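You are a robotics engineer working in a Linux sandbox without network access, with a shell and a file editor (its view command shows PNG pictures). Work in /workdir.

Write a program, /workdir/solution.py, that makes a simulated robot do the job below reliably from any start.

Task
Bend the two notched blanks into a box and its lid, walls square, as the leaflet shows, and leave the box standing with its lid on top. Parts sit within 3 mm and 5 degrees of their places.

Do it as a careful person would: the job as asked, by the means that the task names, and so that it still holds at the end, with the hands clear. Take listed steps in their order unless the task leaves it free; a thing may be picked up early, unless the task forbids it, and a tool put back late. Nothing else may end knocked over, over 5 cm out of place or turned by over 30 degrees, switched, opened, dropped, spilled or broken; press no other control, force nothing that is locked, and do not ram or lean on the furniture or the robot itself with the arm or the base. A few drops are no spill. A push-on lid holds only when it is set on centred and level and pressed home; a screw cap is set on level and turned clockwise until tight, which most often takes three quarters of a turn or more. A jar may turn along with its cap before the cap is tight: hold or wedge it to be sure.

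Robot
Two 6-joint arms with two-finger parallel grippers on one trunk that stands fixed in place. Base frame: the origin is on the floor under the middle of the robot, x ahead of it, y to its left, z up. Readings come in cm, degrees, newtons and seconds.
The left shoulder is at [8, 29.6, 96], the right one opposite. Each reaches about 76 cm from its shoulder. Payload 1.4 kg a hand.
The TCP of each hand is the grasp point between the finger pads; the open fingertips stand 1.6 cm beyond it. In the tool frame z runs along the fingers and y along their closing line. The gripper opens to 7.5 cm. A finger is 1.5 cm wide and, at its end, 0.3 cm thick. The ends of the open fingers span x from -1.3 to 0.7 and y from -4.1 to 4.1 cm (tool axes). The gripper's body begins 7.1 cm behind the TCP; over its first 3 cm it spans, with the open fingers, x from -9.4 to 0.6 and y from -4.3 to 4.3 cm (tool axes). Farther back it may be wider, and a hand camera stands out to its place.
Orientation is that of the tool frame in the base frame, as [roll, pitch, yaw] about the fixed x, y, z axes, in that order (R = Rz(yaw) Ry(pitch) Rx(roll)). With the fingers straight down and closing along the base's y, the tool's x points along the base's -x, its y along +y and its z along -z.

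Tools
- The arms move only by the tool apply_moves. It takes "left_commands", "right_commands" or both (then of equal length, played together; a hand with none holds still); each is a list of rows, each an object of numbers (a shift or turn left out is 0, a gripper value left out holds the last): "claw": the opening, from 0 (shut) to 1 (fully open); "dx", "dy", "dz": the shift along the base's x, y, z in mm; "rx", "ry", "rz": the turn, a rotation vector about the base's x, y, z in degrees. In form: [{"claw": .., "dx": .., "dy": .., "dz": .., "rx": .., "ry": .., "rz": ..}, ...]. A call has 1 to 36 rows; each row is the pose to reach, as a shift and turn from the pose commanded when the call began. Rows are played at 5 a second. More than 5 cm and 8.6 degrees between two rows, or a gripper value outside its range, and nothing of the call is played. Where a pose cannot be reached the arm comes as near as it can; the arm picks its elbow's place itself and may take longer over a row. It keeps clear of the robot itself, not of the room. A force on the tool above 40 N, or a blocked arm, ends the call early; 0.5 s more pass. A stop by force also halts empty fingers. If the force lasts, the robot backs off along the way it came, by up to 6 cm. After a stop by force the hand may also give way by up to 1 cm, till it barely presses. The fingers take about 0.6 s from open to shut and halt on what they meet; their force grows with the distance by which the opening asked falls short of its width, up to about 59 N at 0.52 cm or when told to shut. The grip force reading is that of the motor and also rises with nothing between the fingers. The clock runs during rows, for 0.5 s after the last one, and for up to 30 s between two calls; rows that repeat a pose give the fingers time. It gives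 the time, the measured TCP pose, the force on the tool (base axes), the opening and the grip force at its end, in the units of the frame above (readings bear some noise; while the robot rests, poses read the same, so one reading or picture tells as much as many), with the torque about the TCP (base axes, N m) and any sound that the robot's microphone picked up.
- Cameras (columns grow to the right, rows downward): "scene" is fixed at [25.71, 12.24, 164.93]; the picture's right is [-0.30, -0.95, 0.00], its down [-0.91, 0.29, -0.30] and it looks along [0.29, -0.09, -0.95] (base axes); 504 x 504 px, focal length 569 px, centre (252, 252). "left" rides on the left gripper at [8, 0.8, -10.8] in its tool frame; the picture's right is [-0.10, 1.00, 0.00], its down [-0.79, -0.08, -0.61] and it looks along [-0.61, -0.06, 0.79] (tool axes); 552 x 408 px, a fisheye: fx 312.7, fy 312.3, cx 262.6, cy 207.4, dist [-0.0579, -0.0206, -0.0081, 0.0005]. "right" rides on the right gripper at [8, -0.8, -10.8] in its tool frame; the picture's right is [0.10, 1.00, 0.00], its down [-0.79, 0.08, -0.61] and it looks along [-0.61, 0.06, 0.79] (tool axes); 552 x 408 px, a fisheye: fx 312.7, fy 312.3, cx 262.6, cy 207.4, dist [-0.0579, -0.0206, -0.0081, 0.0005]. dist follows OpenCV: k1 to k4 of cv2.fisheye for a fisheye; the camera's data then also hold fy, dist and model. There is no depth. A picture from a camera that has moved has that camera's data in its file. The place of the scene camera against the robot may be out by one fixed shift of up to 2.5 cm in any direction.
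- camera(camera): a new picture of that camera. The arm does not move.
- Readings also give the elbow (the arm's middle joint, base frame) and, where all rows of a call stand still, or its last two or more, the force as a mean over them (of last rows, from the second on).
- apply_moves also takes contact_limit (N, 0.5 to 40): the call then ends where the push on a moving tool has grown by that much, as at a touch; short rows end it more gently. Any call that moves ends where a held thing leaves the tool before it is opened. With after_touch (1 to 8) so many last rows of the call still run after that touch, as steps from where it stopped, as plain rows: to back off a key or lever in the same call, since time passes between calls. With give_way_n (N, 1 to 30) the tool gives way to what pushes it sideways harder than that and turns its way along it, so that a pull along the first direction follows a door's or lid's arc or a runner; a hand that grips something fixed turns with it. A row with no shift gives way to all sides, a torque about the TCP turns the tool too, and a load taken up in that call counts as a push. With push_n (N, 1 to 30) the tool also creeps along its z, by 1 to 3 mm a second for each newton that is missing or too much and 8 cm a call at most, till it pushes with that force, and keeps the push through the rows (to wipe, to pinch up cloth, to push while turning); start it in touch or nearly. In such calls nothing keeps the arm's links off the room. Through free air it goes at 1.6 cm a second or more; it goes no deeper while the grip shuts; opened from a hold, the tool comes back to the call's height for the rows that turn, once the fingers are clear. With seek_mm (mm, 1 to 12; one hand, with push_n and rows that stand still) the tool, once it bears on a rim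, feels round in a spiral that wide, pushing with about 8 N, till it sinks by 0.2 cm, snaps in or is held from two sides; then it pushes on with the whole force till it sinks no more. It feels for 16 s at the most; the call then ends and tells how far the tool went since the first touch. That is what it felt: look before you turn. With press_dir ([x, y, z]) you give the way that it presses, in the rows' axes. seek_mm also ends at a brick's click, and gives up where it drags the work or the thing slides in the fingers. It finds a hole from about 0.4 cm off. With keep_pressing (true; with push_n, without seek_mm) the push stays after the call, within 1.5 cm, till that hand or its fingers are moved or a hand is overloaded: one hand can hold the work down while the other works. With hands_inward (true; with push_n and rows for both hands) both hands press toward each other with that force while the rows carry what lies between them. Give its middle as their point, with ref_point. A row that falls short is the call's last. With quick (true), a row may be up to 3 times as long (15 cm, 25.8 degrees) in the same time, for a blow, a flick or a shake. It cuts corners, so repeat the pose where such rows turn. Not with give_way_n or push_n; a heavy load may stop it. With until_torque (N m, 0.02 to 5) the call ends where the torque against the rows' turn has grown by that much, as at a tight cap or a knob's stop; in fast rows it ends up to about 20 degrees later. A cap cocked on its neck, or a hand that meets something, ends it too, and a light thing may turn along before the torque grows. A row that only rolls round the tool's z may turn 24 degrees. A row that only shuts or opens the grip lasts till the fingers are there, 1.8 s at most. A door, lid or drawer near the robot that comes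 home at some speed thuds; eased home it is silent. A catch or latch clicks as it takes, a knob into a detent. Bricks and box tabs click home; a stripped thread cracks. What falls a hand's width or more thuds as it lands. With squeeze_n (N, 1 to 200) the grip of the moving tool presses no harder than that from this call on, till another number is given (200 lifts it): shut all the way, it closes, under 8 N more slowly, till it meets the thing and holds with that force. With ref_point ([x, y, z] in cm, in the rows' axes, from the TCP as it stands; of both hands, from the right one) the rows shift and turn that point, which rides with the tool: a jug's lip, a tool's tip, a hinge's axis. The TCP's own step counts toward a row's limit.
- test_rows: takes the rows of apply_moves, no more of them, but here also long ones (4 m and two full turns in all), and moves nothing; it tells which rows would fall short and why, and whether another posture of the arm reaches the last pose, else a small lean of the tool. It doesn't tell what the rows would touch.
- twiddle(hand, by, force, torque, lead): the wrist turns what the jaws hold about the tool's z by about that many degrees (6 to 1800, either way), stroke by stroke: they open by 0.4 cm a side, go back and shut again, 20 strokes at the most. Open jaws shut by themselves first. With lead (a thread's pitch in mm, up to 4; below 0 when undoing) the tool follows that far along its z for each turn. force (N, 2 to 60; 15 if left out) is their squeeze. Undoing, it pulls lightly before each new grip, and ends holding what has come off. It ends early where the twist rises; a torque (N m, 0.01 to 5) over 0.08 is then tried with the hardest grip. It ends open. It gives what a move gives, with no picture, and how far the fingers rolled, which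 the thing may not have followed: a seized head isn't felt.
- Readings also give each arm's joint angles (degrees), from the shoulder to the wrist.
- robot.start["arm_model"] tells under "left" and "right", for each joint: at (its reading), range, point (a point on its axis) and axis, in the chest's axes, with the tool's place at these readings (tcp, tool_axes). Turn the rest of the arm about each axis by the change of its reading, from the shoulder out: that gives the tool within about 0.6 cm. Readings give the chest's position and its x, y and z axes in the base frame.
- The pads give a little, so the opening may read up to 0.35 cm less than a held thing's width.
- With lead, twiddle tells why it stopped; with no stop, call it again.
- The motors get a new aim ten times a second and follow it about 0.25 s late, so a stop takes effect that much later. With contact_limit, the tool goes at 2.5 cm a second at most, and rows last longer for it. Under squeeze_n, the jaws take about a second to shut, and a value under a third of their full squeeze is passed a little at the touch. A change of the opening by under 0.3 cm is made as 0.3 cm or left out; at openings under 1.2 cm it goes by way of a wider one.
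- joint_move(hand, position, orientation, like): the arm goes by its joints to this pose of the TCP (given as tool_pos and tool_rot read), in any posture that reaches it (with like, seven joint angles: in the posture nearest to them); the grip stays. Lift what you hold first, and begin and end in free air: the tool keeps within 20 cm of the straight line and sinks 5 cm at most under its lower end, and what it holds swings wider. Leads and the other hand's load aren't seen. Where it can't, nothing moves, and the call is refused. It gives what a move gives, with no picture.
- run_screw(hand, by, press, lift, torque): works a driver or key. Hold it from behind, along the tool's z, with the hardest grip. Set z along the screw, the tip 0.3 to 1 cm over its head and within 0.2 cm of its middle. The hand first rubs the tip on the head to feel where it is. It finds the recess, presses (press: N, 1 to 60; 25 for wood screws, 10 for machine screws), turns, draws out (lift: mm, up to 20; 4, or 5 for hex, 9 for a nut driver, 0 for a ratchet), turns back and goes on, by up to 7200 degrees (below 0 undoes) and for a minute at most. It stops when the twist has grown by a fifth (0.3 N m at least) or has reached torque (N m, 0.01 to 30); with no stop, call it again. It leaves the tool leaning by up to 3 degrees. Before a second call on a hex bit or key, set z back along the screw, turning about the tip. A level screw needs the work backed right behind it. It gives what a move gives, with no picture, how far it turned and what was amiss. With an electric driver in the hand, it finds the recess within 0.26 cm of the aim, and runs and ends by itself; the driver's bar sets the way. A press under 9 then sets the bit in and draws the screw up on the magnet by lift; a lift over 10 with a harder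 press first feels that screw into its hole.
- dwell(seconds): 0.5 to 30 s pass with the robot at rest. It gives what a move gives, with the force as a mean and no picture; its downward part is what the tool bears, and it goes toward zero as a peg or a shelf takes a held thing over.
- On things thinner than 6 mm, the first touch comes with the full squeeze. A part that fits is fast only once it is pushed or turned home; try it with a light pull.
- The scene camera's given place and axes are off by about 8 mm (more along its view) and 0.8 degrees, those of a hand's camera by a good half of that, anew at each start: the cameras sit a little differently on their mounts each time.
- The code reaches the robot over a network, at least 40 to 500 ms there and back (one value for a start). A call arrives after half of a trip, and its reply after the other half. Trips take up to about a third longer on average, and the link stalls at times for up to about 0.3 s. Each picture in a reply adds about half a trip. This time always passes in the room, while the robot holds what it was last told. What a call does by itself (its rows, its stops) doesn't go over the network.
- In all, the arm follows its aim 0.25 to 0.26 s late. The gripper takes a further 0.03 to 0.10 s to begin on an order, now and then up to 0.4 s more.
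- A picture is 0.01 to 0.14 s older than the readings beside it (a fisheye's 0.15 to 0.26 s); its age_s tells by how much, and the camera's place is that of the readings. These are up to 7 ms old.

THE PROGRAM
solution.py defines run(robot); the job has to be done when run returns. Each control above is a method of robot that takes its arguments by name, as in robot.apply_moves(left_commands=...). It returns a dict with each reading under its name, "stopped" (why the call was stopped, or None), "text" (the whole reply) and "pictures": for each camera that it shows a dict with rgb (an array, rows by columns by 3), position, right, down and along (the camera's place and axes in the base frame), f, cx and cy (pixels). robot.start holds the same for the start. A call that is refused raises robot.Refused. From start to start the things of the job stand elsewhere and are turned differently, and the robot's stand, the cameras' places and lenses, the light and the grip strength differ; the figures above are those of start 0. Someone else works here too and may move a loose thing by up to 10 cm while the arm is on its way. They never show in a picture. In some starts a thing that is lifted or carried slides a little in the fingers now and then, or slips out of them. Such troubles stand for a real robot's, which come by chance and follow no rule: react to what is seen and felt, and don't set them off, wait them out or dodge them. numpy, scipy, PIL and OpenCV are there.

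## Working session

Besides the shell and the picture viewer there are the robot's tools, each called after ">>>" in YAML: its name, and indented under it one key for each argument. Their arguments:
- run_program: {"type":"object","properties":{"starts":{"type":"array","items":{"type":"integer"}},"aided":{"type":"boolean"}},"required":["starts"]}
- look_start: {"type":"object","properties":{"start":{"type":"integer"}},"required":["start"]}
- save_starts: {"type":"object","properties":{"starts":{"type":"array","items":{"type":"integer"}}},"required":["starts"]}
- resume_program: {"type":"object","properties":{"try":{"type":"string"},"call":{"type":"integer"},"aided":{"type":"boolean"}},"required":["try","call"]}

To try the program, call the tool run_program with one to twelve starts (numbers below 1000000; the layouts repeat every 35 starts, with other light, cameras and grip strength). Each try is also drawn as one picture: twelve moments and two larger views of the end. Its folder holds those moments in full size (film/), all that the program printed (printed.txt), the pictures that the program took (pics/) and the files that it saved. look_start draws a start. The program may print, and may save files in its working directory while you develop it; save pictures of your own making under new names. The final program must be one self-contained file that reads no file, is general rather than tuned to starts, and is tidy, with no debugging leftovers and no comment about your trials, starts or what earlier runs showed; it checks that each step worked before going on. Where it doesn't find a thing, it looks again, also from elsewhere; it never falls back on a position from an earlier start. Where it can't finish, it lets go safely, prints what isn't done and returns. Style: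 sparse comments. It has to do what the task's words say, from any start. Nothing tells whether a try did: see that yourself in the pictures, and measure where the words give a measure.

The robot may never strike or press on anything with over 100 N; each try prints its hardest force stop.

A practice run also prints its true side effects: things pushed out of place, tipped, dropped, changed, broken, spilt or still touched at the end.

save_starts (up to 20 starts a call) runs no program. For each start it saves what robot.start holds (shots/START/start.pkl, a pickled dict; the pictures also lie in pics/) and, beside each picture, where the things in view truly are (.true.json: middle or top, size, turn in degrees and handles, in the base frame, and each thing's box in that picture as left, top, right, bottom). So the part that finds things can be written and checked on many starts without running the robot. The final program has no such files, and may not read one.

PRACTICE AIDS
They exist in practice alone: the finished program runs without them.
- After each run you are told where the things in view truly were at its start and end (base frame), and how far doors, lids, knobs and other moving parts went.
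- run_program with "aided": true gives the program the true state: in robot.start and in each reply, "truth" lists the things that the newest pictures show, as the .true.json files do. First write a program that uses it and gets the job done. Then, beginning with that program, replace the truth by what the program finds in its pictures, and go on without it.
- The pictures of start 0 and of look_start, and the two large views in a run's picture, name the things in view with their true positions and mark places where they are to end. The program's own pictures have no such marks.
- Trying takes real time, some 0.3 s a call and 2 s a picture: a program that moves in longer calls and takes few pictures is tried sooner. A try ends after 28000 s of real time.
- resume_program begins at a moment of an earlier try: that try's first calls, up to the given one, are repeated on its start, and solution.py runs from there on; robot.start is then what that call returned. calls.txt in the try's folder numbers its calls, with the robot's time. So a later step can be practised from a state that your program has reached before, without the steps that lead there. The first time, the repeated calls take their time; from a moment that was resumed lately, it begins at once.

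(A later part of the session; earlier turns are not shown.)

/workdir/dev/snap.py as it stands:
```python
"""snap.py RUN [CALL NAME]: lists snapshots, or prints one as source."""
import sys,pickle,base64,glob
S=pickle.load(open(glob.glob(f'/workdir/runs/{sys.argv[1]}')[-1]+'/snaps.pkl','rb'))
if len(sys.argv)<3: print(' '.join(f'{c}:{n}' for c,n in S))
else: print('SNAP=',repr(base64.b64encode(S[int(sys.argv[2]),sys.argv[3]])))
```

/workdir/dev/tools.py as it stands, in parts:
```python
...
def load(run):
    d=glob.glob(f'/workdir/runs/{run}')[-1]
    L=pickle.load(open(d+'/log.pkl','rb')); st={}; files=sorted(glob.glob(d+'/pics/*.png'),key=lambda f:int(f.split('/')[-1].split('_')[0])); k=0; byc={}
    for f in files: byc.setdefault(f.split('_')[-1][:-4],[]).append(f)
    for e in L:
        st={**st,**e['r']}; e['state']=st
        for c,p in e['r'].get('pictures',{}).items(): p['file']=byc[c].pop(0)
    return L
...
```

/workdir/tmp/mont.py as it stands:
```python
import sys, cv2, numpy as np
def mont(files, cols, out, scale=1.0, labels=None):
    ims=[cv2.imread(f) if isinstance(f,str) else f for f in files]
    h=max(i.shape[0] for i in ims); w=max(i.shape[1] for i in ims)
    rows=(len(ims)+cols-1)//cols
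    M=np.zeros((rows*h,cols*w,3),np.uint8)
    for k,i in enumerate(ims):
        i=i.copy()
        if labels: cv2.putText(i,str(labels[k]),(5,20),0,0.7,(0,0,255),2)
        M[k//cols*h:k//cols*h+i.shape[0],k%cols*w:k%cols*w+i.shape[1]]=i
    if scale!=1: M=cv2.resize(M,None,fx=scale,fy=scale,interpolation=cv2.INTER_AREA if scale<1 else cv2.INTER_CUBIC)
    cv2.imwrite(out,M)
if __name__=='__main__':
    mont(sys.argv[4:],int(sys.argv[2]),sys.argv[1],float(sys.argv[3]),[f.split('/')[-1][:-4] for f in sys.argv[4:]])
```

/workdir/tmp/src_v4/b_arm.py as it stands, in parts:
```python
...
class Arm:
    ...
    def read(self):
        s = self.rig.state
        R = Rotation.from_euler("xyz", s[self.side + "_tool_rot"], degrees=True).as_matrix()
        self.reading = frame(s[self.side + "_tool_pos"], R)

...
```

```bash
cd /workdir; sed -n 331,620p src/g_job.py
```

```text
        """Measures how the tray sits in the fingers, where it may have slid or swung; tells whether it was seen."""
        world = self.world
        tray, view = world.load(arm), world.view(arm)
        world.loosen(tray, 2, 2, 0.25, 0.25)
        fit = world.match(arm, view, tray)[0]
        swung = arm.pose @ turn(y=np.arange(-60, 61, 12)) @ tray.seat if fit.share < 0.75 else []
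        return world.choose(arm, view, tray, swung, (5, 5, 0.8, 0.8), 0.7, 1.3 * fit.merit + 5) or world.observe(arm, view, tray)

    def clasp(self, arm, tray, grip, force):
        self.straddle(arm, tray, grip)
        arm.jaws(0, force)
        note('  grasp', round(arm.gap * 100), self.rig.state[arm.side + '_finger_force'], arm.force, told(tray))  # dev
        excess = arm.gap - 2 * tray.reach[LEFT]
        if not -0.08 < excess < 0.7:
            self.withdraw(arm, tray)
            if -0.3 < excess < 0 and tray.folded and tray.vacated is None:  # the bare block
                tray.vacated, tray.seat, tray.side_known = tray.pose, None, False
            raise Trouble(f"the {arm.side} hand missed the {tray.name}")

    def grasp(self, arm, tray, grip):
        self.clasp(arm, tray, grip, GENTLE if grip[2, 2] > 0 else FIRM)
        self.world.hand_over(tray, arm)

    def pick(self, tray, arm, grip):
        """Lifts the tray clear. Its walls drag on the block, and it would jam if the wrist gave way to that."""
        self.park(self.rig.other(arm))
        self.grasp(arm, tray, grip)
        start, top, pull = arm.pose, apply(tray.pose, tray.hull())[:, 2].max(), 3
        for rise in np.arange(0.3, tray.wall + 2.2, 0.6):
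            if not self.rig.move({arm: [arm.aims(shift(z=rise) @ start, pull * UP, tray.seat[:3, 3])]}, rows=2):
                break
            pull = np.clip(-arm.force[2], 1.5, 9)
            note('    lift', float(rise), between(start, arm.pose), arm.force @ tray.pose[:3, :3], told(tray)[20:])  # dev
        for _ in range(4):
            self.check_grip(arm)
            self.see_grip(arm)
            clear = apply(tray.pose, tray.hull())[:, 2].min() - top
            note('  picked', float(clear), slant(tray.pose), arm.force, told(tray))  # dev
            if clear > 0.6:
                return
            arm.slide(frame(-1.2 * np.sign(tray.pose[2, 0]) * tray.pose[:3, 0] * (1, 1, 0)) @ arm.pose)  # unhooks the low end
            arm.slide(shift(z=1.5 - clear) @ arm.pose, 0.4)
        self.lower(arm, 8)
        self.release(arm, tray)
        raise Trouble(f"the {tray.name} does not come free")

    def lower(self, arm, depth):
        """Goes down until something bears the hand; tells whether it did within that depth."""
        for _ in range(int(depth / 0.25) + 1):
            if not self.rig.move({arm: [shift(z=-0.25) @ arm.aim]}) or arm.force[2] > 5:
                self.check_grip(arm)
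                return True
        return False

    def release(self, arm, tray):
        self.world.hand_over(tray, None)
        self.withdraw(arm, tray)

    def set_down(self, tray, spot):
        arm, world = tray.holder, self.world
        self.park(self.rig.other(arm))
        self.travel(arm, shift(z=2.5) @ spot @ inv(tray.seat))
        self.see_grip(arm)
        arm.slide(shift(z=1) @ spot @ inv(tray.seat))
        arm.settle(shift(z=1) @ spot @ inv(tray.seat), 0.15)
        self.check_grip(arm)
        if not self.lower(arm, 3.5):
            raise Trouble(f"nothing bears the {tray.name}")
        note('  landed', arm.force, between(spot, tray.pose), told(tray))  # dev
        world.hand_over(tray, None)
        world.place(tray, frame([*tray.pose[:2, 3], spot[2, 3]], spot[:3, :3]), 0.3, 3, 0.6, 0.4)
        self.withdraw(arm, tray)
        if not world.look(arm, tray):
            raise Trouble(f"the {tray.name} is not where it was set down")
        note('  set down', tray.pose[:3, 3], heading(tray.pose), told(tray))  # dev

    def move_aside(self, tray):
        """Stands the tray on a free part of the bench, the same side up."""
        if tray.holder is None:
            self.pick(tray, *plan_carrying(self.world, tray)[:2])
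        self.set_down(tray, plan_carrying(self.world, tray)[2])

    def turn_over(self, tray):
        """One hand passes the tray to the other, which sets it down the other way up."""
        if tray.holder is None:
            self.pick(tray, *plan_turn(self.world, tray)[:2])
        giver, give, meet, take, spot = plan_turn(self.world, tray)
        taker = self.rig.other(giver)
        note('turn', giver.side, meet[:3, 3], spot[:3, 3], heading(spot))  # dev
        self.park(taker)
        self.travel(giver, meet @ give)
        self.see_grip(giver)
        self.grasp(taker, tray, take)
        self.withdraw(giver, tray)
        self.park(giver)
        self.check_grip(taker)
        self.see_grip(taker)
        self.set_down(tray, spot)

    def feel_side(self, tray):
        """Finds out which side of a fallen tray is up, by whether the shut fingers sink into it."""
        arm, grip = plan_visit(self.world, tray, *grips_on(tray, tray.rim_up, -0.6, (0,), 16))
        self.park(self.rig.other(arm))
        self.hover(tray, lambda: {arm: tray.pose @ grip})
        arm.slide(tray.pose @ grip)
        if self.lower(arm, 1.9) == tray.rim_up:
            tray.pose = tray.pose @ tray.face(True)
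        tray.side_known = True
        arm.slide(shift(z=4) @ arm.pose)
        note('  felt', tray.name, tray.rim_up, told(tray))  # dev

    def tip_over(self, tray):
        """Pinches a tray that lies on a long wall, and leans it over until it falls flat."""
        arm, grip, leant = plan_tipping(self.world, tray)
        self.park(self.rig.other(arm))
        self.straddle(arm, tray, grip)
        arm.jaws(0, GENTLE / 2)
        arm.slide(shift(z=2) @ arm.pose)
        arm.slide(leant @ grip)
        arm.jaws(tray.wall + 1.5)
        arm.slide(arm.pose @ shift(z=-tray.grip_depth - 2))
        tray.pose, tray.side_known = leant, False
        self.retreat()
        self.survey()

    def orient(self, tray, rim_up):
        """Gets a tray to lie, or to hang in a hand, with the wanted side up."""
        if tray.holder is None and tray.on_side:
            self.tip_over(tray)
            if tray.on_side:
                raise Trouble(f"the {tray.name} lies on its side")
        if not tray.side_known:
            self.feel_side(tray)
        if tray.rim_up != rim_up:
            self.turn_over(tray)

    def cover(self):
        """Hooks one corner of the tilted lid over the box, and draws the box along while levelling the lid."""
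        world, box, lid = self.world, self.box, self.lid
        if lid.holder is None:
            self.pick(lid, *plan_covering(world)[:2])
        arm, _, way, steps = plan_covering(world)
        self.park(self.rig.other(arm))

        def hand(step):
            return lid_seat(box.pose @ way, box) @ step @ inv(lid.seat)

        seen = []
        for step in steps[:len(APPROACH)]:
            self.travel(arm, hand(step))
            self.see_grip(arm)
            world.loosen(box, yaw=0.5, xy=0.1)
            seen.append(world.look(arm, box))
            note('  over', seen, world.doubt(arm, box), told(lid)[20:42], told(box)[20:42])  # dev
            if not any(seen) and len(seen) == 2:
                raise Trouble("lost sight of the box")
        for step in steps[len(APPROACH):]:
            arm.slide(hand(step), 0.4)
            arm.settle(hand(step), 0.1, 2)
            self.check_grip(arm)
            note('  entry', between(hand(step), arm.pose), arm.force.round(), told(lid)[20:42], told(box)[20:42])  # dev
        home = hand(np.eye(4))[2, 3]
        for x, y, yaw in ((0, 0, 0), (0.3, 0.3, 2), (-0.3, 0.3, -2), (-0.3, -0.3, 2), (0.3, -0.3, -2)):
            self.rig.move({arm: [nudge(arm.aim, vec(0, 0, yaw, x, y, 0.3))]})
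            self.lower(arm, 3)
            note('  home', float(arm.pose[2, 3] - home), told(lid), told(box))  # dev
            if arm.pose[2, 3] < home + 0.75:
                break
        else:
            arm.slide(shift(z=4) @ arm.pose, 0.4)
            raise Trouble("the lid does not go on")
        self.release(arm, lid)
        world.place(box, frame([*lid.pose[:2, 3], box.pose[2, 3]], box.pose[:3, :3]), 0.3, 3, 0.4, 0.3)
        world.place(lid, lid_seat(box.pose, box), 4, 3, 0.4, 0.7)

    # ---- the whole

    @property
    def box_stands(self):
        box = self.box
        upright = box.holder is None and box.side_known and box.rim_up and slant(box.pose) < 5
        return upright and box.pose[2, 3] < self.world.bench + 1.5

    @property
    def lid_is_on(self):
        rise = self.lid.pose[2, 3] - self.box.pose[2, 3] - self.box.wall
        note('  lid on?', float(rise), slant(self.lid.pose), told(self.lid))  # dev
        return self.box_stands and self.world.covered and slant(self.lid.pose) < 4 and abs(rise) < 0.9

    def form(self, tray):
        """Bends the long walls, then the end walls, for which the block is turned so that both hands get behind them."""
        for _ in range(9):
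            if tray.angles[LONG].min() < STEEP:
                self.fold(tray, LONG)
            elif tray.angles[LONG].min() < SQUARE:
                self.squeeze(tray)
            elif tray.angles[ENDS].min() < SQUARE:
                if not tray.crosswise:
                    tray.home = tray.pose
                    self.slew(tray)
                self.fold(tray, ENDS)
                self.park(*self.rig.arms)
                self.survey()
            else:
                note('formed', tray.name, tray.angles.round(1), told(tray))  # dev
                tray.formed = True
                return
        raise Trouble(f"the walls of the {tray.name} are not square")

    def assemble(self):
        world, box, lid = self.world, self.box, self.lid

        def awkward():
            return not self.box_stands or rate_covering(world, box.pose @ BOTH_WAYS)[0].min() > 24

        if (lid.holder is not None or world.covered) and awkward():
            self.move_aside(lid)
            self.survey()
        self.orient(box, True)
        if not self.box_stands:
            self.move_aside(box)
        self.orient(lid, False)
        if not world.covered and lid.holder is None and awkward():
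            self.move_aside(box)
        self.cover()
        self.survey()
        if not self.lid_is_on:
            raise Trouble("the lid is not down on the box")

    def work(self):
        if any(arm.mount is None for arm in self.rig.arms):
            self.calibrate()
        self.survey()
        for tray in self.world.trays:
            note(tray.name, tray.pose[:3, 3], heading(tray.pose), tray.angles.round())  # dev
            if not tray.formed:
                self.form(tray)
            if tray.vacated is None and tray.home is not None and tray.crosswise:
                self.slew(tray)
        if not self.lid_is_on:
            self.assemble()
        self.park(*self.rig.arms)

    def retreat(self):
        for arm in self.rig.arms:
            with suppress(Trouble):
                self.check_grip(arm)
            if arm.pose[2, 3] < self.world.bench + 12:
                arm.slide(shift(z=3) @ arm.pose)
        for arm in sorted(self.rig.arms, key=lambda arm: self.world.load(arm) is not None):
            self.park(arm)

    def give_up(self):
        """Puts down what the hands hold: on a free spot, or else on its block."""
        for tray in self.world.trays:
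            arm = tray.holder
            with suppress(*self.troubles):
                if arm is not None:
                    self.set_down(tray, plan_carrying(self.world, tray)[2])
            with suppress(*self.troubles):
                if tray.holder is not None:
                    self.travel(arm, frame(tray.block[:3, 3] + 8 * UP) @ turn(y=-12) @ DOWN)
                    self.lower(arm, 13)
                    self.release(arm, tray)
        with suppress(*self.troubles):
            self.retreat()

    def run(self):
        for attempt in range(10):
            try:
                if attempt:
                    self.retreat()
                self.work()
                return print("Done: the box stands with its lid on.")
            except self.troubles as trouble:
                print(f"Looking again: {trouble}.")
                note('TROUBLE', trouble, told(self.box), '|', told(self.lid))  # dev
        self.give_up()
        unbent = [f"the walls of the {tray.name} are not all bent square" for tray in self.world.trays if tray.angles.min() < 85]
        print("Not done:", "; ".join(unbent + ["the lid is not seen to be on the standing box"]))


def run(robot):
    Job(robot).run()
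```

```bash
cd /workdir; ls runs 2>/dev/null | tail -5; ls; cat dev/show.sh; cat dev/build.sh; cat dev/tools.py; cat tmp/s.py
```

```text
044_start12
044_start17
044_start18
044_start4
044_start5
__pycache__
bare.png
dev
pics
runs
shots
solution.py
src
start0
tmp
#!/bin/bash
# usage: show.sh [run] [grep -v pattern]
cd /workdir; r=${1:-$(ls runs | tail -1)}; [ "$r" = "-" ] && r=$(ls runs | tail -1)
grep -Ev "${2:-xxxx}" runs/$r/notes.txt | sed -E 's/\[90, 90, 90, 90\] \[0.1, 0.1, 0.1, 0.1\]//; s/ +/ /g; s/, /,/g; s/\.0\b//g; s/([0-9]\.[0-9])[0-9]\b/\1/g' | cut -c1-${3:-190}
#!/bin/bash
# usage: build.sh [experiment.py [RUN CALL NAME]]
cd /workdir
if [ -n "$1" ]; then cat src/[a-y]*.py dev/devlog.py $1 > solution.py; else cat src/*.py dev/devlog.py > solution.py; fi
if [ -n "$2" ]; then python3 dev/snap.py $2 $3 $4 >> solution.py; fi
cat >> solution.py <<'F'
_run = run
def run(robot): devrun(robot, _run)
F
python3 -m py_compile solution.py
import sys, glob, pickle, os
sys.path[:0]=['/workdir/tmp','/workdir/dev']
from mont import mont
for f in sorted(glob.glob('/workdir/src/*.py')): exec(compile(open(f).read(),f,'exec'))
np.set_printoptions(precision=2, suppress=True, linewidth=170)
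def note(*a): print(*a)
def keep(**k): pass
def load(run):
    d=glob.glob(f'/workdir/runs/{run}')[-1]
    L=pickle.load(open(d+'/log.pkl','rb')); st={}; files=sorted(glob.glob(d+'/pics/*.png'),key=lambda f:int(f.split('/')[-1].split('_')[0])); k=0; byc={}
    for f in files: byc.setdefault(f.split('_')[-1][:-4],[]).append(f)
    for e in L:
        st={**st,**e['r']}; e['state']=st
        for c,p in e['r'].get('pictures',{}).items(): p['file']=byc[c].pop(0)
    return L
def pic(e,c=None):
    p=e['r']['pictures']; p=p[c] if c else list(p.values())[0]
    if 'rgb' not in p: p['rgb']=cv2.imread(p['file'])[...,::-1].copy()
    return p
def toolpose(st,h): return frame(st[h+'_tool_pos'],Rotation.from_euler('xyz',st[h+'_tool_rot'],degrees=True).as_matrix())
def bgr(p,g=.75): return (255*(p['rgb'][...,::-1]/255.)**g).astype('u1').copy()
def draw(im,view,tray,T,angles,others=(),col=(0,0,255),k=1):
    for u in visible_edges(view,tray,T,angles,others)[2]: cv2.circle(im,tuple(np.round((u+.5)*k-.5).astype(int)),0 if k<2 else 1,col,-1)
BOX=lambda:Tray('box',14,5.4,3.6,4.4); LID=lambda:Tray('lid',14.4,5.8,2.2,3.0)
LAY=[((47.7,13.7,18),(46.8,-4.9,2)),((45.3,11.1,1),(51.1,-10,30)),((36.3,7.1,14),(37.3,-13,-11)),((44.8,20.7,-18),(45.1,-.2,-38)),((49.8,15.5,7),(48.3,2.9,2)),((48,10.5,-5),(52.3,-5.2,10)),((41.8,8,-15),(47.5,-4.6,-12)),((51.9,5.7,-17),(47.5,-13.7,2)),((47.1,12,-14),(47.8,-7.7,-14)),((48,22,26),(51.9,-1.2,12)),((53.5,1.7,23),(45.7,-14.2,0)),((41.5,-.4,-16),(42.9,-14.8,26)),((43.8,10.4,11),(45,-3,-10)),((43.6,16.8,3),(44.7,3.5,-37)),((47.8,14.6,-32),(45.9,-8.8,33)),((41.4,18.3,-36),(40.8,2.2,-3)),((44.5,.6,18),(44.5,-16,24)),((36.4,9.2,-21),(32.1,-11.8,-38)),((41.4,14.6,-21),(47.5,-.8,-19)),((43.5,17,-20),(42.6,-4.5,26)),
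 ((51,24,-35),(53,0,30)),((52,23,35),(52,-17,35))]
def fake(lay,gap=2.5):
    class R: Refused=KeyError; start=pickle.load(open('/workdir/shots/14/start.pkl','rb'))
    job=Job(R); w=job.world
    for t,p in zip(w.trays,lay): t.pose=shift(p[0],p[1],76+t.block_height)@turn(z=p[2]); pass
    w.baulk=shift(max(t.pose[0,3]+11 for t in w.trays)+gap,0,76)
    for a in job.rig.arms: a.mount=a.given_mount=inv(a.reading)@View(R.start['pictures'][a.side]).pose
    return job
BAULK=[(63.0,2.5),(62.2,2.0),(51.5,1.5),(62.0,0.0),(66.4,-0.5),(69.4,0.0),(57.9,2.5),(68.4,-2.0),(65.8,-1.5),(62.2,0.0),(69.2,-1.0),(59.6,-0.5),(57.0,3.5),(62.5,0.5),(64,2.0),(58.2,-2.0),(63.2,3.0),(50,0.0),(58.7,-2.5),(56.6,-0.5),(66,0),(64,0)]
def layout(k):
    job=fake(LAY[k]); job.world.baulk=shift(BAULK[k][0],0,76)@turn(z=BAULK[k][1]); return job
def sheet(run,idx,cols=3,k=1,crop=None,scale=1,out='/workdir/tmp/m.png'):
    L=load(run) if isinstance(run,str) else run; ims=[]
    for i in idx:
        p=pic(L[i]); v=View(p); im=cv2.resize(bgr(p),None,fx=k,fy=k,interpolation=cv2.INTER_CUBIC)
        for K in L[i].get('keep',[]):
            v.pose=K['cam']; h=cv2.imdecode(K['hidden'],0); v.clear_to=h if h.max()>1 else 255-255*h; t=BOX() if K['name']=='box' else LID()
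            draw(im,v,t,nudge(K['T'],K['x']),K['angles']+K['x'][6:],K['others'],k=k)
        if crop: im=im[crop[0]*k:crop[1]*k,crop[2]*k:crop[3]*k]
        ims.append(im)
    mont(ims,cols,out,scale,[str(i) for i in idx])
class Done(BaseException): pass
class Replay:
    """Feeds a logged run's replies back; raises Done after call `upto`."""
    class Refused(Exception): pass
    def __init__(s,run,upto=10**9):
        s.L=load(run) if isinstance(run,str) else run; s.i=0; s.upto=upto; s.start=s.L[0]['r']
    def __getattr__(s,n):
        def f(**kw):
            s.i+=1
            if s.i>s.upto or s.i>=len(s.L): raise Done
            e=s.L[s.i]; assert e['name']==n,(s.i,e['name'],n)
            if e['r'].get('pictures'): pic(e)
            return e['r']
        return f
def replay(run,upto):
    """Runs that run's own solution.py up to a call; gives its globals and the frames' locals."""
    G={}; exec(compile(open(glob.glob(f'/workdir/runs/{run}')[-1]+'/solution.py').read(),'sol','exec'),G)
    try: G['_run'](G['Proxy'](Replay(run,upto)))
    except BaseException as e:
        tb=e.__traceback__; F={}
        while tb: F[tb.tb_frame.f_code.co_name]=tb.tb_frame.f_locals; tb=tb.tb_next
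        if not isinstance(e,Done): print('ended by',repr(e))
        return G,F
import sys
exec(open('dev/tools.py').read())
L=load(sys.argv[1]); idx=[int(a) for a in sys.argv[2].split(',')]
kw=eval('dict(%s)'%(sys.argv[3] if len(sys.argv)>3 else ''))
sheet(L,idx,**kw)
```

```bash
cd /workdir; ls runs | tail -12; dev/show.sh 044_start12 'see |lift' 170 | sed -n 45,140p
```

```text
038_start6
039_start6
040_start9
041_start3
042_start6
043_start9
044_start10
044_start12
044_start17
044_start18
044_start4
044_start5
[127] r at 43.4 r 2.4 hold 1.1 [-0.2 0.1] F [ 1. -3. 5.] | 
[130] l at 54.8 r 2.7 hold 1.0 [ 0. -0.1] F [ 0. -1. 7.] | [56. 91. 65. 92.]
[130] r at 64.0 r 2.1 hold 0.8 [-0.6 0.5] F [-0. -1. 7.] | 
[133] l at 72.8 r 2.6 hold 1.0 [-0.1 0.1] F [-1. 1. 6.] | [73. 91. 84. 92.]
[133] r at 82.6 r 2.3 hold 1.0 [-0.4 0.3] F [-3. 1. 8.] | 
[136] l at 85.9 r 2.6 hold 0.9 [-0. 0.3] F [-0. 0. 6.] | [86. 91. 88. 92.]
[136] r at 93.4 r 2.8 hold 1.9 [ 0.1 -0.3] F [-3. -0. 6.] | 
[137] home [12,12] [6.9,9.5] 
[138] home [12,12] [3.6,4.7] 
[139] home [12,12] [-0.2,1.4] 
[140] home [12,12] [0.1,3.6] 
[141] home [12,12] [-0.2,0.6] 
[143] l at 89.4 r 2.6 hold 0.9 [-0. 0.4] F [ 0. -2. 12.] | [90. 90. 89. 92.]
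[143] r at 91.6 r 3.1 hold 0.6 [0.5 0.4] F [-0. -1. 11.] | 
[144] bent True [91. 90. 91. 92.] [0. 0.1] [0.6 0.4]
[154] formed box [89.2 90.5 89.2 91.6] 
[154] cheapest turn the block of the box 0.8
[154] slew left box 0.0 -61.8 -3.0 0.8
[164] grasp 540 25.4 [-0.2 -0.1 0.3] 
[168] slewed [-0.4 -0.0 5.5 0.1 -0.3 0.1] [-1.7 2.6 3.1] 5.4 [43.1 11.8 ] 
[172] slewed [-0.4 -0.3 -0.1 0.1 -0.2 0.1] [ 4.5 -0.9 4.5] 5.3 [44.0 8.7] 
[175] slewn [44.3 8.8 79.9] 17.6 
[175] lid [45.3 -4.3 78.6] -9.5 [-0. 0. -0. 0.]
[175] plan lid [6.3 5. 2.7] 1 [-18.9,-13.4,14,0.1,1.7,0] N 26/30 m 30 3 [-4.9,6.4,-14.7,0.7,1.8,0] N 27/27 m 30
[190] l at 4.8 r 1.8 hold 0.5 [ 0. -0.] F [-2. -1. 18.] | [-0. 1. -0. 1.]
[190] r at 5.2 r 1.8 hold 0.7 [0. 0.] F [ 1. 2. 18.] | [0 0.1 0 0.1] [45.2 -4 79] -9 180 [45.2 -4.1 77.5]
[193] l at 3.9 r 1.9 hold 0.5 [0.1 0.1] F [ 7. 0. 26.] | [-0. 2. -0. 8.]
[193] r at 12.4 r 1.8 hold 0.7 [0. 0.] F [ 1. -1. 26.] | [0 0.9 0 7.1] [45.2 -4.1 79] -9 180 [45.2 -4.1 77.5]
[196] l at 19.7 r 1.6 hold 0.5 [0.1 0.1] F [-1. -0. 26.] | [-0. 15. -0. 9.]
[196] r at 12.6 r 1.8 hold 0.7 [0. 0.] F [ 1. -2. 26.] | [0 15.2 0 7.4] [45.2 -4.1 79] -9 180 [45.2 -4.1 77.5]
[199] l at 23.6 r 1.6 hold 0.5 [0.1 0.1] F [ 3. 1. 27.] | [-0. 22. -0. 18.]
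[199] r at 21.4 r 1.8 hold 0.7 [0. 0.] F [ 2. -2. 26.] | [0 21.4 0 17.4] [45.2 -4.1 79] -9 180 [45.2 -4.1 77.5]
[202] l at 33.9 r 1.6 hold 0.6 [0.1 0.1] F [ 0. -0. 29.] | [-0. 32. -0. 26.]
[202] r at 28.9 r 1.7 hold 0.7 [-0. 0.] F [ 3. -2. 26.] | [0 30.4 0 25.8] [45.2 -4.1 79] -9 180 [45.2 -4.1 77.5]
[205] l at 38.6 r 1.7 hold 0.6 [0.1 0.1] F [ 1. -0. 29.] | [-0. 34. -0. 39.]
[205] r at 43.2 r 1.7 hold 0.8 [-0. 0.] F [-0. -2. 27.] | [0 34.6 0 34.9] [45.2 -4.1 79] -9 180 [45.2 -4.1 77.5]
[208] l at 44.5 r 1.7 hold 0.6 [0.1 0.2] F [ 3. -0. 30.] | [-0. 41. -0. 39.]
[208] r at 43.6 r 1.7 hold 0.7 [-0. 0.] F [ 4. -2. 26.] | [0 40.9 0 37.8] [45.2 -4.1 79] -9 180 [45.2 -4.1 77.5]
[211] l at 43.5 r 1.7 hold 0.6 [0.1 0.2] F [ 5. 4. 31.] | [-0. 40. -0. 42.]
[211] r at 46.4 r 1.7 hold 0.8 [-0. 0.] F [ 4. -2. 28.] | [0 41.2 0 41.3] [45.2 -4.1 79] -9 180 [45.2 -4.1 77.5]
[214] l at 42.1 r 1.6 hold 0.6 [0.1 0.2] F [ 6. 3. 30.] | [-0. 41. -0. 40.]
[214] r at 44.9 r 1.8 hold 0.7 [-0. 0.] F [ 5. -1. 28.] | [0 41.9 0 46.4] [45.2 -4.1 79] -9 180 [45.2 -4.1 77.5]
[217] l at 52.6 r 1.6 hold 0.6 [0.1 0.2] F [ 1. -0. 31.] | [-0. 51. -0. 40.]
[217] r at 41.9 r 1.7 hold 0.8 [-0.1 -0. ] F [ 9. 1. 30.] | [0 52.5 0 52.9] [45.2 -4.1 79] -9 180 [45.2 -4.1 77.5]
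[220] l at 55.9 r 1.6 hold 0.6 [0. 0.2] F [-0. 4. 30.] | [-0. 55. -0. 57.]
[220] r at 54.5 r 1.7 hold 0.9 [-0.1 -0. ] F [-1. -4. 34.] | [0 56.9 0 62.5] [45.2 -4.1 79] -9 180 [45.2 -4.1 77.5]
[223] l at 60.7 r 1.5 hold 0.7 [-0. 0.2] F [ 2. 3. 30.] | [-0. 63. -0. 62.]
[223] r at 63.0 r 1.7 hold 0.9 [-0.1 -0. ] F [ 2. 0. 32.] | [0 65.7 0 66.1] [45.2 -4 79] -9 180 [45.2 -4.1 77.5]
[224] bent True [0 65.8 0 66.2] [45.2 -4 79] -9 180 [45.2 -4.1 77.5] [-0. 61. -0. 63.] [-0. -0.4] [0.0 0. ]
[224] cheapest reach the lid 0.0
[238] bear False 1.7 -1.9 [64.9 65.7] [-0.1 0.0 3.9] [0 65.8 0 66.2] [45.2 -4.1 79] -9 180 [45.2 -4.1 77.5]
[247] bear True 1.1 -1.4 [64.9 65.7] [ 0.1 -0.4 7.8] [0 65.8 0 66.2] [45.2 -4.1 79] -9 180 [45.2 -4.1 77.5]
[248] bear+ [-1.9 -1.9 16.5] [0 65.8 0 66.2] [45.2 -4.1 79] -9 180 [45.2 -4.1 77.5]
[249] squeezed 590 49.8 [-1.2 -1.0 15.7] [0 88 0 89.1] [45.2 -4.1 79] -9 180 [45.2 -4.1 77.5]
[252] cheapest turn the block of the lid 2.4
[252] slew right lid -4.5 89.8 -3.0 2.3
[259] grasp 596 22.1 [0.3 0.2 0.0] [0 88.1 0 89.2] [45.3 -4.1 79.1] -9 180 [45.2 -4.1 77.5]
[261] slewed [ 0.0 0.2 0.0 -0.1 0.0 -0.0] [ 0.3 0.6 -0.1] 5.9 [44.3 -8.7 ] [0 88.3 0 89.3] [44.5 -8.3 79.2] -9 180 [44.5 -8.3 77.5]
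[266] slewed [-0.6 -0.5 -4.9 0.0 -0.1 0.2] [-1.1 -1.0 6.6] 6.0 [44.4 -8.7] [0 88.6 0 89.5] [44.7 -8.2 79.1] 70 179 [44.6 -8.4 77.5]
[270] slewed [-0.1 -0.0 -0.5 0. 0.0 0.2] [2.3 2. 6.2] 6.0 [47.2 -9.4] [0 88.7 0 89.5] [47.4 -8.7 79.1] 70 179 [47.4 -8.9 77.5]
[273] slewn [47.5 -9.0 78.6] 69.4 [0 88.7 0 89.6] [47.4 -8.7 79] 70 180 [47.4 -8.9 77.5]
[273] plan lid [6.1 3.6 2.8] 0 [-9.8,-10.2,4.4,0.3,1.6,1.6] N 12/12 m 18 2 [-14.3,-14.8,-103.8,0.3,1.7,1.6] N 11/13 m 30
[289] l at 2.4 r 1.9 hold 0.2 [ 0.4 -0.2] F [-1. -2. 11.] | [ 0. 87. 0. 90.]
[289] r at -4.0 r 1.7 hold 0.6 [0. 0.2] F [ 0. -1. 8.] | [3.1 88.7 0.1 89.6] [47.4 -8.7 79] 70 180 [47.4 -8.9 77.5]
[292] l at 1.6 r 1.7 hold 0.4 [ 0.1 -0.1] F [ 3. -0. 11.] | [ 8. 87. 7. 90.]
[292] r at 3.2 r 1.7 hold 0.7 [-0. 0.1] F [ 2. 0. 13.] | [8.5 88.7 6.4 89.6] [47.4 -8.7 79] 70 180 [47.4 -8.9 77.5]
[295] l at 22.8 r 1.8 hold 0.4 [ 0.2 -0.1] F [-1. -2. 10.] | [27. 87. 19. 90.]
[295] r at 11.4 r 1.7 hold 0.7 [0. 0.2] F [ 1. 0. 12.] | [26.2 88.7 17.7 89.5] [47.4 -8.7 79] 70 180 [47.4 -8.9 77.5]
[298] l at 22.7 r 1.8 hold 0.4 [ 0.2 -0.1] F [2. 1. 8.] | [27. 87. 31. 90.]
[298] r at 25.0 r 1.4 hold 0.7 [-0.1 0.2] F [ 0. -0. 13.] | [26.8 88.7 30.4 89.5] [47.4 -8.8 79] 70 180 [47.4 -8.9 77.5]
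[301] l at 21.5 r 1.7 hold 0.5 [ 0.1 -0.1] F [ 3. 1. 11.] | [29. 87. 38. 90.]
[301] r at 35.0 r 1.4 hold 0.8 [-0.1 0.1] F [ 1. 0. 14.] | [28.3 88.7 38.4 89.5] [47.4 -8.8 79] 71 180 [47.4 -8.9 77.5]
[304] l at 44.8 r 2.0 hold 0.3 [0.4 0.7] F [ 0. -0. 10.] | [46. 87. 41. 90.]
[304] r at 39.4 r 1.4 hold 0.8 [-0.1 0.1] F [ 0. 0. 13.] | [48.3 88.7 40.8 89.5] [47.4 -8.9 79] 71 180 [47.4 -8.9 77.5]
[307] l at 45.4 r 1.3 hold 1.0 [-0.3 0.1] F [ 1. -1. 13.] | [70. 87. 52. 90.]
[307] r at 52.2 r 1.4 hold 0.8 [-0.1 0. ] F [-1. 1. 13.] | [50.6 88.7 50.9 89.5] [47.4 -8.9 79] 70 180 [47.4 -8.9 77.5]
[310] l at 44.8 r 1.2 hold 1.1 [-0.4 -0.3] F [ 2. 0. 13.] | [71. 87. 52. 90.]
[310] r at 52.8 r 1.4 hold 0.8 [-0.1 -0. ] F [-0. 0. 11.] | [52.8 88.7 51.3 89.5] [47.4 -8.9 79] 70 180 [47.4 -8.9 77.5]
[313] l at 69.6 r 2.1 hold 0.4 [0.5 0.5] F [ 2. -1. 9.] | [69. 88. 52. 90.]
[313] r at 52.3 r 1.4 hold 0.8 [-0.1 0. ] F [ 0. 1. 13.] | [70.7 88.7 51.4 89.5] [47.4 -8.9 79] 71 180 [47.4 -8.9 77.5]
[316] l at 81.0 r 1.9 hold 0.9 [0.3 0.5] F [1. 5. 9.] | [72. 88. 58. 90.]
[316] r at 63.1 r 1.5 hold 0.7 [ 0. -0.1] F [-0. 1. 13.] | [83.4 88.7 58.1 89.5] [47.4 -8.9 79.4] 70 177 [47.4 -8.9 77.5]
[319] l at 89.3 r 1.5 hold 0.9 [-0.1 0.5] F [0. 1. 9.] | [77. 88. 66. 90.]
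[319] r at 77.6 r 1.0 hold 1.3 [-0.5 -0.8] F [-3. 0. 17.] | [91.4 88.7 65 89.5] [47.4 -8.9 79.7] 70 175 [47.4 -8.9 77.5]
[320] home [16,16] [7.7,2.8] [92.9 88.7 64.7 89.5] [47.2 -9.5 82.1] 70 155 [47.4 -8.9 77.5]
[321] home [16,16] [4.6,0.9] [92.9 88.7 64.7 89.5] [47.2 -9.5 82.1] 70 155 [47.4 -8.9 77.5]
[322] home [16,16] [2.4,-0.3] [92.9 88.7 64.7 89.5] [47.2 -9.5 82.1] 70 155 [47.4 -8.9 77.5]
[323] home [16,16] [-0.2,-0.7] [92.9 88.7 64.7 89.5] [47.2 -9.5 82.1] 70 155 [47.4 -8.9 77.5]
[325] l at 76.0 r 0.7 hold -1.0 [-1. -1.] F [ 4. 3. 16.] | [92. 88. 92. 90.]
[325] r at 101.9 r 1.3 hold 1.5 [-0.3 -0.6] F [-7. -2. 16.] | [92.9 88.7 64.7 89.5] [47.2 -9.5 82.1] 70 155 [47.4 -8.9 77.5]
[326] bent True [92.9 88.7 64.7 89.5] [47.4 -8.9 79.1] 70 180 [47.4 -8.9 77.5] [91. 88. 91. 90.] [-0.6 -0.8] [0.2 0.1]
[336] formed lid [91.3 87.6 89.3 90.6] [92.9 88.7 64.7 89.5] [47.4 -8.9 79.1] 70 180 [47.4 -8.9 77.5]
[336] cheapest turn the block of the lid 1.6
[336] slew right lid 3.0 -79.4 3.0 1.5
[345] grasp 594 25.2 [-0.8 -0.0 0.2] [92.9 88.7 64.7 89.7] [47.4 -8.9 79.2] 70 179 [47.4 -8.9 77.5]
[347] slewed [ 0.1 -0.6 -0.0 0.0 -0.1 -0.0] [-1.0 -0.9 0.7] 5.9 [44.9 -8.3] [92.9 88.8 64.7 90.2] [44.9 -8 79.1] 70 179 [44.8 -8.1 77.5]
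```

```bash
cd /workdir; dev/show.sh 044_start12 'xxx' 200 | awk -F'[][]' '$2>=356 && $2<=430' | cut -c1-200 | head -70; sed -n 368,380p runs/044_start12/calls.txt | cut -c1-250
```

```text
[357] see r box 100 149 chi 6 [0.3,-0.2,-0.7,0,0.2,0.2] [89,91,89,91]
[364] grasp 542 21.0 [0.4 0.8 1.2] [90.3 91.2 90.9 90.5] [44.2 9.3 80.5] 18 179 [44.2 9.4 78.2]
[365] lift 0.3 [-0.2 0.1 0.0 -0.0 -0.0 0.2] [ 1. 0.7 -3.0] ] [44.2 9.4 80.7] 18 179 [44.2 9.4 78.2]
[366] lift 0.9 [-0.0 -0. 0.1 -0.0 0.0 0.4] [ 3.9 2.5 -5.9] ] [44.2 9.3 80.9] 18 179 [44.2 9.4 78.2]
[367] lift 1.5 [-0.1 0.1 0.1 -0.1 -0.0 1.4] [ 2.1 1.5 -5.7] ] [44.2 9.4 82] 18 179 [44.2 9.4 78.2]
[368] lift 2.1 [-0.3 0.2 0.0 -0.0 -0.0 1.9] [-0.3 -0.4 -5.2] ] [44.2 9.4 82.5] 18 179 [44.2 9.4 78.2]
[369] lift 2.7 [-0.1 -0.0 0.0 -0. -0.1 2.4] [ 1.7 1.3 -5.2] ] [44.2 9.4 83] 18 179 [44.2 9.4 78.2]
[370] lift 3.3 [ 0.0 -0.1 0.0 -0.0 -0.0 3.1] [-1.0 -0.9 -5.0] ] [44.2 9.3 83.6] 18 179 [44.2 9.4 78.2]
[371] lift 3.9 [ 1.3 -1.2 0.1 0.4 0.4 4.4] [ 0.5 0.9 -1.9] ] [44.6 9.8 84.9] 18 177 [44.2 9.4 78.2]
[372] lift 4.5 [ 1.0 -1.0 -0.1 0.3 0.3 4.8 ] [ 1.9 0.9 -1.3] ] [44.5 9.6 85.2] 18 178 [44.2 9.4 78.2]
[373] lift 5.1 [ 0.6 -0.7 -0.0 0.2 0.0 5.2] [-0.3 -0.2 -1.6] ] [44.3 9.5 85.7] 18 178 [44.2 9.4 78.2]
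[374] lift 5.7 [ 0.6 -0.7 0.0 0.2 0.1 5.7] [-0.0 -0.2 -1.4 ] ] [44.4 9.5 86.2] 18 178 [44.2 9.4 78.2]
[375] see r box 97 140 chi 1 [0.9,-0,-0.4,-0,-0,0.1] [89,90,90,90]
[375] picked 2.0 1.6 [ 0. -0.2 -1.4 ] [90.3 91.2 90.8 90.3] [44.4 9.5 86.2] 18 178 [44.2 9.4 78.2]
[375] cheapest set the box down 0.7
[375] cheapest turn the box over 4.3
[375] turn right [ 32.2 -10.6 86.6] [40. 20. 75.6] -165.0
[376] STOPPED stopped in row 6 (right hand): the held thing left the tool; the commanded pose is now the measured one
[423] TROUBLE the box slipped in the right hand [90.4 91.2 90.8 90.5] [45.7 1.8 77.6] 11 35 [44.2 9.4 78.2] | [92.8 89.1 64.8 90.7] [45.4 -5.2 79.1] -5 180 [45.3 -5.1 77.5]
[429] see l box 24 57 chi 3 [1.5,-1.3,-3.6,0.1,0.2,-0.1] [89,90,90,90]
[429] see r box 12 34 chi 0 [0.4,0.4,-0.1,0.2,0,-0.2] [89,90,90,90]
[429] see r lid 82 213 chi 2 [-0.2,0.1,-0,0.1,-0.1,-0] [91,88,89,88]
[429] see l lid 71 207 chi 5 [-0.3,0.1,0.5,-0.3,0,0.2] [91,88,89,88]
368 672.0 s apply_moves
369 673.6 s apply_moves
370 675.2 s apply_moves
371 676.8 s apply_moves
372 678.5 s apply_moves
373 680.1 s apply_moves
374 681.7 s apply_moves
375 682.1 s camera
376 687.5 s apply_moves
377 692.7 s apply_moves
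378 693.8 s joint_move
379 695.2 s apply_moves
380 696.7 s apply_moves
```

```bash
cd /workdir; cat dev/devlog.py; cat dev/snap.py; cat dev/x3.py; cat tmp/v1.py; python3 dev/snap.py 044_start12 | tail -22
```

```text
# ---- development only
import pickle, traceback
np.set_printoptions(precision=2, suppress=True, linewidth=170)
LOG=[]; NOTES=[]
def note(*a):
    s=' '.join(f'{x:.2f}' if isinstance(x,float) else str(x) for x in a); NOTES.append(f'[{len(LOG)-1}] '+s)
def keep(**k): LOG[-1].setdefault('keep',[]).append(k)
def _strip(r): return {k:({c:{a:b for a,b in p.items() if a!='rgb'} for c,p in v.items()} if k=='pictures' else v) for k,v in r.items()}
class Proxy:
    def __init__(s,r): s._r=r; s.start=r.start; s.Refused=r.Refused; LOG.append(dict(name='start',kw={},r=_strip(r.start)))
    def __getattr__(s,n):
        def f(**kw):
            r=getattr(s._r,n)(**kw); LOG.append(dict(name=n,kw=kw,r=_strip(r)))
            if r.get('stopped'): note('STOPPED',r['stopped'][:150])
            for k in r:
                if 'out of reach' in k or 'sound' in k or 'hear' in k: note('!!',k,r[k])
            return r
        return f
def truth(name):
    for t in LOG[-1]['r'].get('truth',[]):
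        if t['name']==name: return t
def flaps(w):
    return [ (truth(f'{a} {w} flap') or {}).get('now') for a in('first long','second long','first end','second end')]
def devrun(robot,f):
    try: f(Proxy(robot))
    except Exception: NOTES.append(traceback.format_exc()); print(traceback.format_exc()[-150:])
    pickle.dump(LOG,open('log.pkl','wb')); open('notes.txt','w').write('\n'.join(NOTES)+'\n')
def told(tray):
    for e in LOG[::-1]:
        if 'truth' in e['r']: break
    T={t['name']:t for t in e['r'].get('truth',[])}
    if not T: return ''
    w=tray.name; b=T.get('wide box blank' if w=='box' else 'narrow lid blank',{}); k=T.get(w+' forming block',{})
    return ' '.join(str(v) for v in([T.get(f'{a} {w} flap',{}).get('now') for a in('first end','second long','second end','first long')],b.get('centre'),b.get('yaw'),b.get('tilt'),k.get('centre'))).replace(',','').replace('None','-')
def resumed(robot):
    job=Job(robot)
    for a in job.rig.arms:
        q=np.delete(robot.start[a.side+'_joint angles'],2)
        a.first=np.eye(4); a.first=inv(a.chain(q)[0])@a.reading
    return job
import io, base64, zlib
SNAPS={}
def _dump(o,robot):
    class P(pickle.Pickler):
        def persistent_id(s,x):
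            if x is robot: return 'robot'
            if x is robot.Refused: return 'Refused'
            if isinstance(x,type) and globals().get(x.__name__) is x: return 'g:'+x.__name__
            if isinstance(x,np.ndarray) and x.ndim==3 and x.dtype=='u1': return 'none'
    b=io.BytesIO(); P(b).dump(o); return zlib.compress(b.getvalue(),1)
def restore(robot,data=None):
    class U(pickle.Unpickler):
        def persistent_load(s,k): return robot if k=='robot' else robot.Refused if k=='Refused' else None if k=='none' else globals()[k[2:]]
    return U(io.BytesIO(zlib.decompress(data or base64.b64decode(SNAP)))).load()
def _snapped(name):
    f=getattr(Job,name)
    def g(self,*a):
        try: SNAPS.setdefault((len(LOG)-1,name),_dump((self,a),self.rig.robot))
        except Exception as e: note('nosnap',name,e)
        return f(self,*a)
    setattr(Job,name,g)
for _n in 'form fold stroke press_home squeeze slew pick turn_over cover survey set_down assemble work orient'.split():
    if hasattr(Job,_n): _snapped(_n)
_devrun=devrun
def devrun(robot,f):
    _devrun(robot,f); pickle.dump(SNAPS,open('snaps.pkl','wb'))
"""snap.py RUN [CALL NAME]: lists snapshots, or prints one as source."""
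import sys,pickle,base64,glob
S=pickle.load(open(glob.glob(f'/workdir/runs/{sys.argv[1]}')[-1]+'/snaps.pkl','rb'))
if len(sys.argv)<3: print(' '.join(f'{c}:{n}' for c,n in S))
else: print('SNAP=',repr(base64.b64encode(S[int(sys.argv[2]),sys.argv[3]])))
def run(robot):
    job,args=restore(robot); w=job.world
    job.survey()
    for tray in (job.box,job.lid):
        T=tray.vacated; arm=job.left if T[1,3]>5 else job.right
        job.park(job.rig.other(arm))
        g=T@shift(z=-1.5)@DOWN@frame(-TIP_MIDDLE)
        g=max([g,g@turn(z=180)],key=lambda g:arm.solve(g)[1])
        job.travel(arm,shift(z=5)@g,7.5); arm.slide(g); arm.jaws(0,40); f0=arm.force
        arm.slide(shift(z=3)@g); f1=arm.force; arm.slide(shift(z=2)@g); note(tray.name,arm.gap,f0,f1,arm.force)
        job.lower(arm,3); arm.jaws(7.5); arm.slide(shift(z=6)@g)
import sys
exec(open('/workdir/dev/tools.py').read())
exec(open('/workdir/dev/devlog.py').read())
def at(run,call,name,L=None):
    S=pickle.load(open(f'/workdir/runs/{run}/snaps.pkl','rb')); R=Replay(L or run); R.i=call
    LOG[:]=[dict(r={})]; NOTES.clear()
    job,args=restore(R,S[call,name]); return job,args,R
def truth_after(L,i,tray):
    w=tray.name; out=[None]*4
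    for e in L[i:]:
        T={t['name']:t for t in e['r'].get('truth',[])}
        for k,a in enumerate(('first end','second long','second end','first long')):
            if out[k] is None: out[k]=T.get(f'{a} {w} flap',{}).get('now')
    return out
if __name__=='__main__':
  for run in sys.argv[1:]:
    L=load(run); S=list(pickle.load(open(f'/workdir/runs/{run}/snaps.pkl','rb')))
    for (c0,n0),(c,n) in zip(S,S[1:]):
        if n0=='press_home' and n=='survey':
            out=[]
            for sig in (2.5,12):
                job,_,R=at(run,c,n,L); tray=job.lid if job.box.formed else job.box
                for f in ENDS: job.world.swing(tray,f,88,sig)
                try: job.survey()
                except BaseException as e: out.append(repr(e)[:30])
                out.append((tray.angles[[0,2]].round().tolist(),job.world.flap_doubt(tray)[[0,2]].round(1).tolist()))
            print(run,c,tray.name,*out,truth_after(L,c,tray)[::2])
0:work 8:survey 16:form 16:fold 26:stroke 57:squeeze 78:slew 96:fold 101:stroke 136:press_home 146:survey 154:slew 175:form 175:fold 180:stroke 224:squeeze 252:slew 273:fold 278:stroke 319:press_home 328:survey 336:slew 355:assemble 355:orient 355:turn_over 355:pick 425:work 425:survey 445:assemble 445:orient 447:work 447:survey 455:assemble 455:orient 457:work 457:survey 465:assemble 465:orient 467:work 467:survey 475:assemble 475:orient 477:work 477:survey 485:assemble 485:orient 487:work 487:survey 495:assemble 495:orient 497:work 497:survey 505:assemble 505:orient 507:work 507:survey 515:assemble 515:orient 517:work 517:survey 525:assemble 525:orient
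```

```bash
cd /workdir; cat > tmp/q1.py <<'E'
exec(open('dev/tools.py').read())
L=load('044_start12')
for i in (376,377,378,379):
    r=L[i]['r']; print(i,L[i]['name'],len(L[i]['kw'].get('right_commands',[])),r['time_s'],r['right_tool_pos'],r['right_finger_gap'],r['right_finger_force'],[ (k,v) for k,v in r.items() if 'sound' in k or 'hear' in k])
print(L[376]['r']['text'][:900])
print([i for i in range(420,446) if L[i]['name']=='camera'])
print([t for t in L[-1]['state']['truth'] if 'blank' in t['name']])
E
python3 tmp/q1.py; python3 tmp/s.py 044_start12 428,429,432,433,436,437 "k=1,cols=3"
```

```text
376 apply_moves 35 687.5 [42.19, 7.17, 95.12] 1.01 0.0 []
377 apply_moves 21 692.7 [31.88, -1.27, 87.81] 0.0 27.9 []
378 joint_move 0 693.8 [31.81, -1.35, 87.87] 0.0 28.3 []
379 apply_moves 3 695.2 [31.73, -1.39, 87.77] 0.0 28.2 []
time_s: 687.5
left_tool_pos: [29.33, 36.12, 95.2]
left_tool_rot: [177.5, 10.8, -178.8]
left_force: [-1.1, 0.5, -0.8]
left_moment: [0.03, 0.02, 0.0]
left_finger_gap: 0.0
left_finger_force: 39.5
left_joint angles: [-12.4, -7.3, 0.0, 117.0, 59.3, 90.3, -11.0]
left_elbow: [4.7, 29.71, 122.21]
right_tool_pos: [42.19, 7.17, 95.12]
right_tool_rot: [176.4, 39.9, -167.9]
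right_force: [-3.1, -3.5, -0.6]
right_moment: [0.06, -0.04, 0.0]
right_finger_gap: 1.01
right_finger_force: 0.0
right_joint angles: [49.8, 31.8, 0.0, 75.9, 36.8, 110.0, 29.9]
right_elbow: [16.33, -17.8, 118.4]
right joints allow a turn about the tool's z of: [90.0, -150.0]
chest position: [0.04, 0.0, 96.0]
chest axes: [[1.0, 0.0, 0.0], [0.0, 1.0, 0.0], [0.0, 0.0, 1.0]]
stopped in row 6 (right hand): the held thing left the tool; the commanded pose is now the measured one
[428, 429, 432, 433, 436, 437, 440, 441, 444, 445]
[{'name': 'wide box blank', 'centre': [45.7, 1.8, 77.6], 'size': [14.0, 5.4, 0.1], 'yaw': 11.0, 'tilt': 35, 'foot_top_z': [76.0, 79.2]}, {'name': 'narrow lid blank', 'centre': [45.4, -5.2, 79.1], 'size': [14.4, 5.8, 0.1], 'yaw': -5.0, 'tilt': 180, 'foot_top_z': [79.0, 79.1]}]
```

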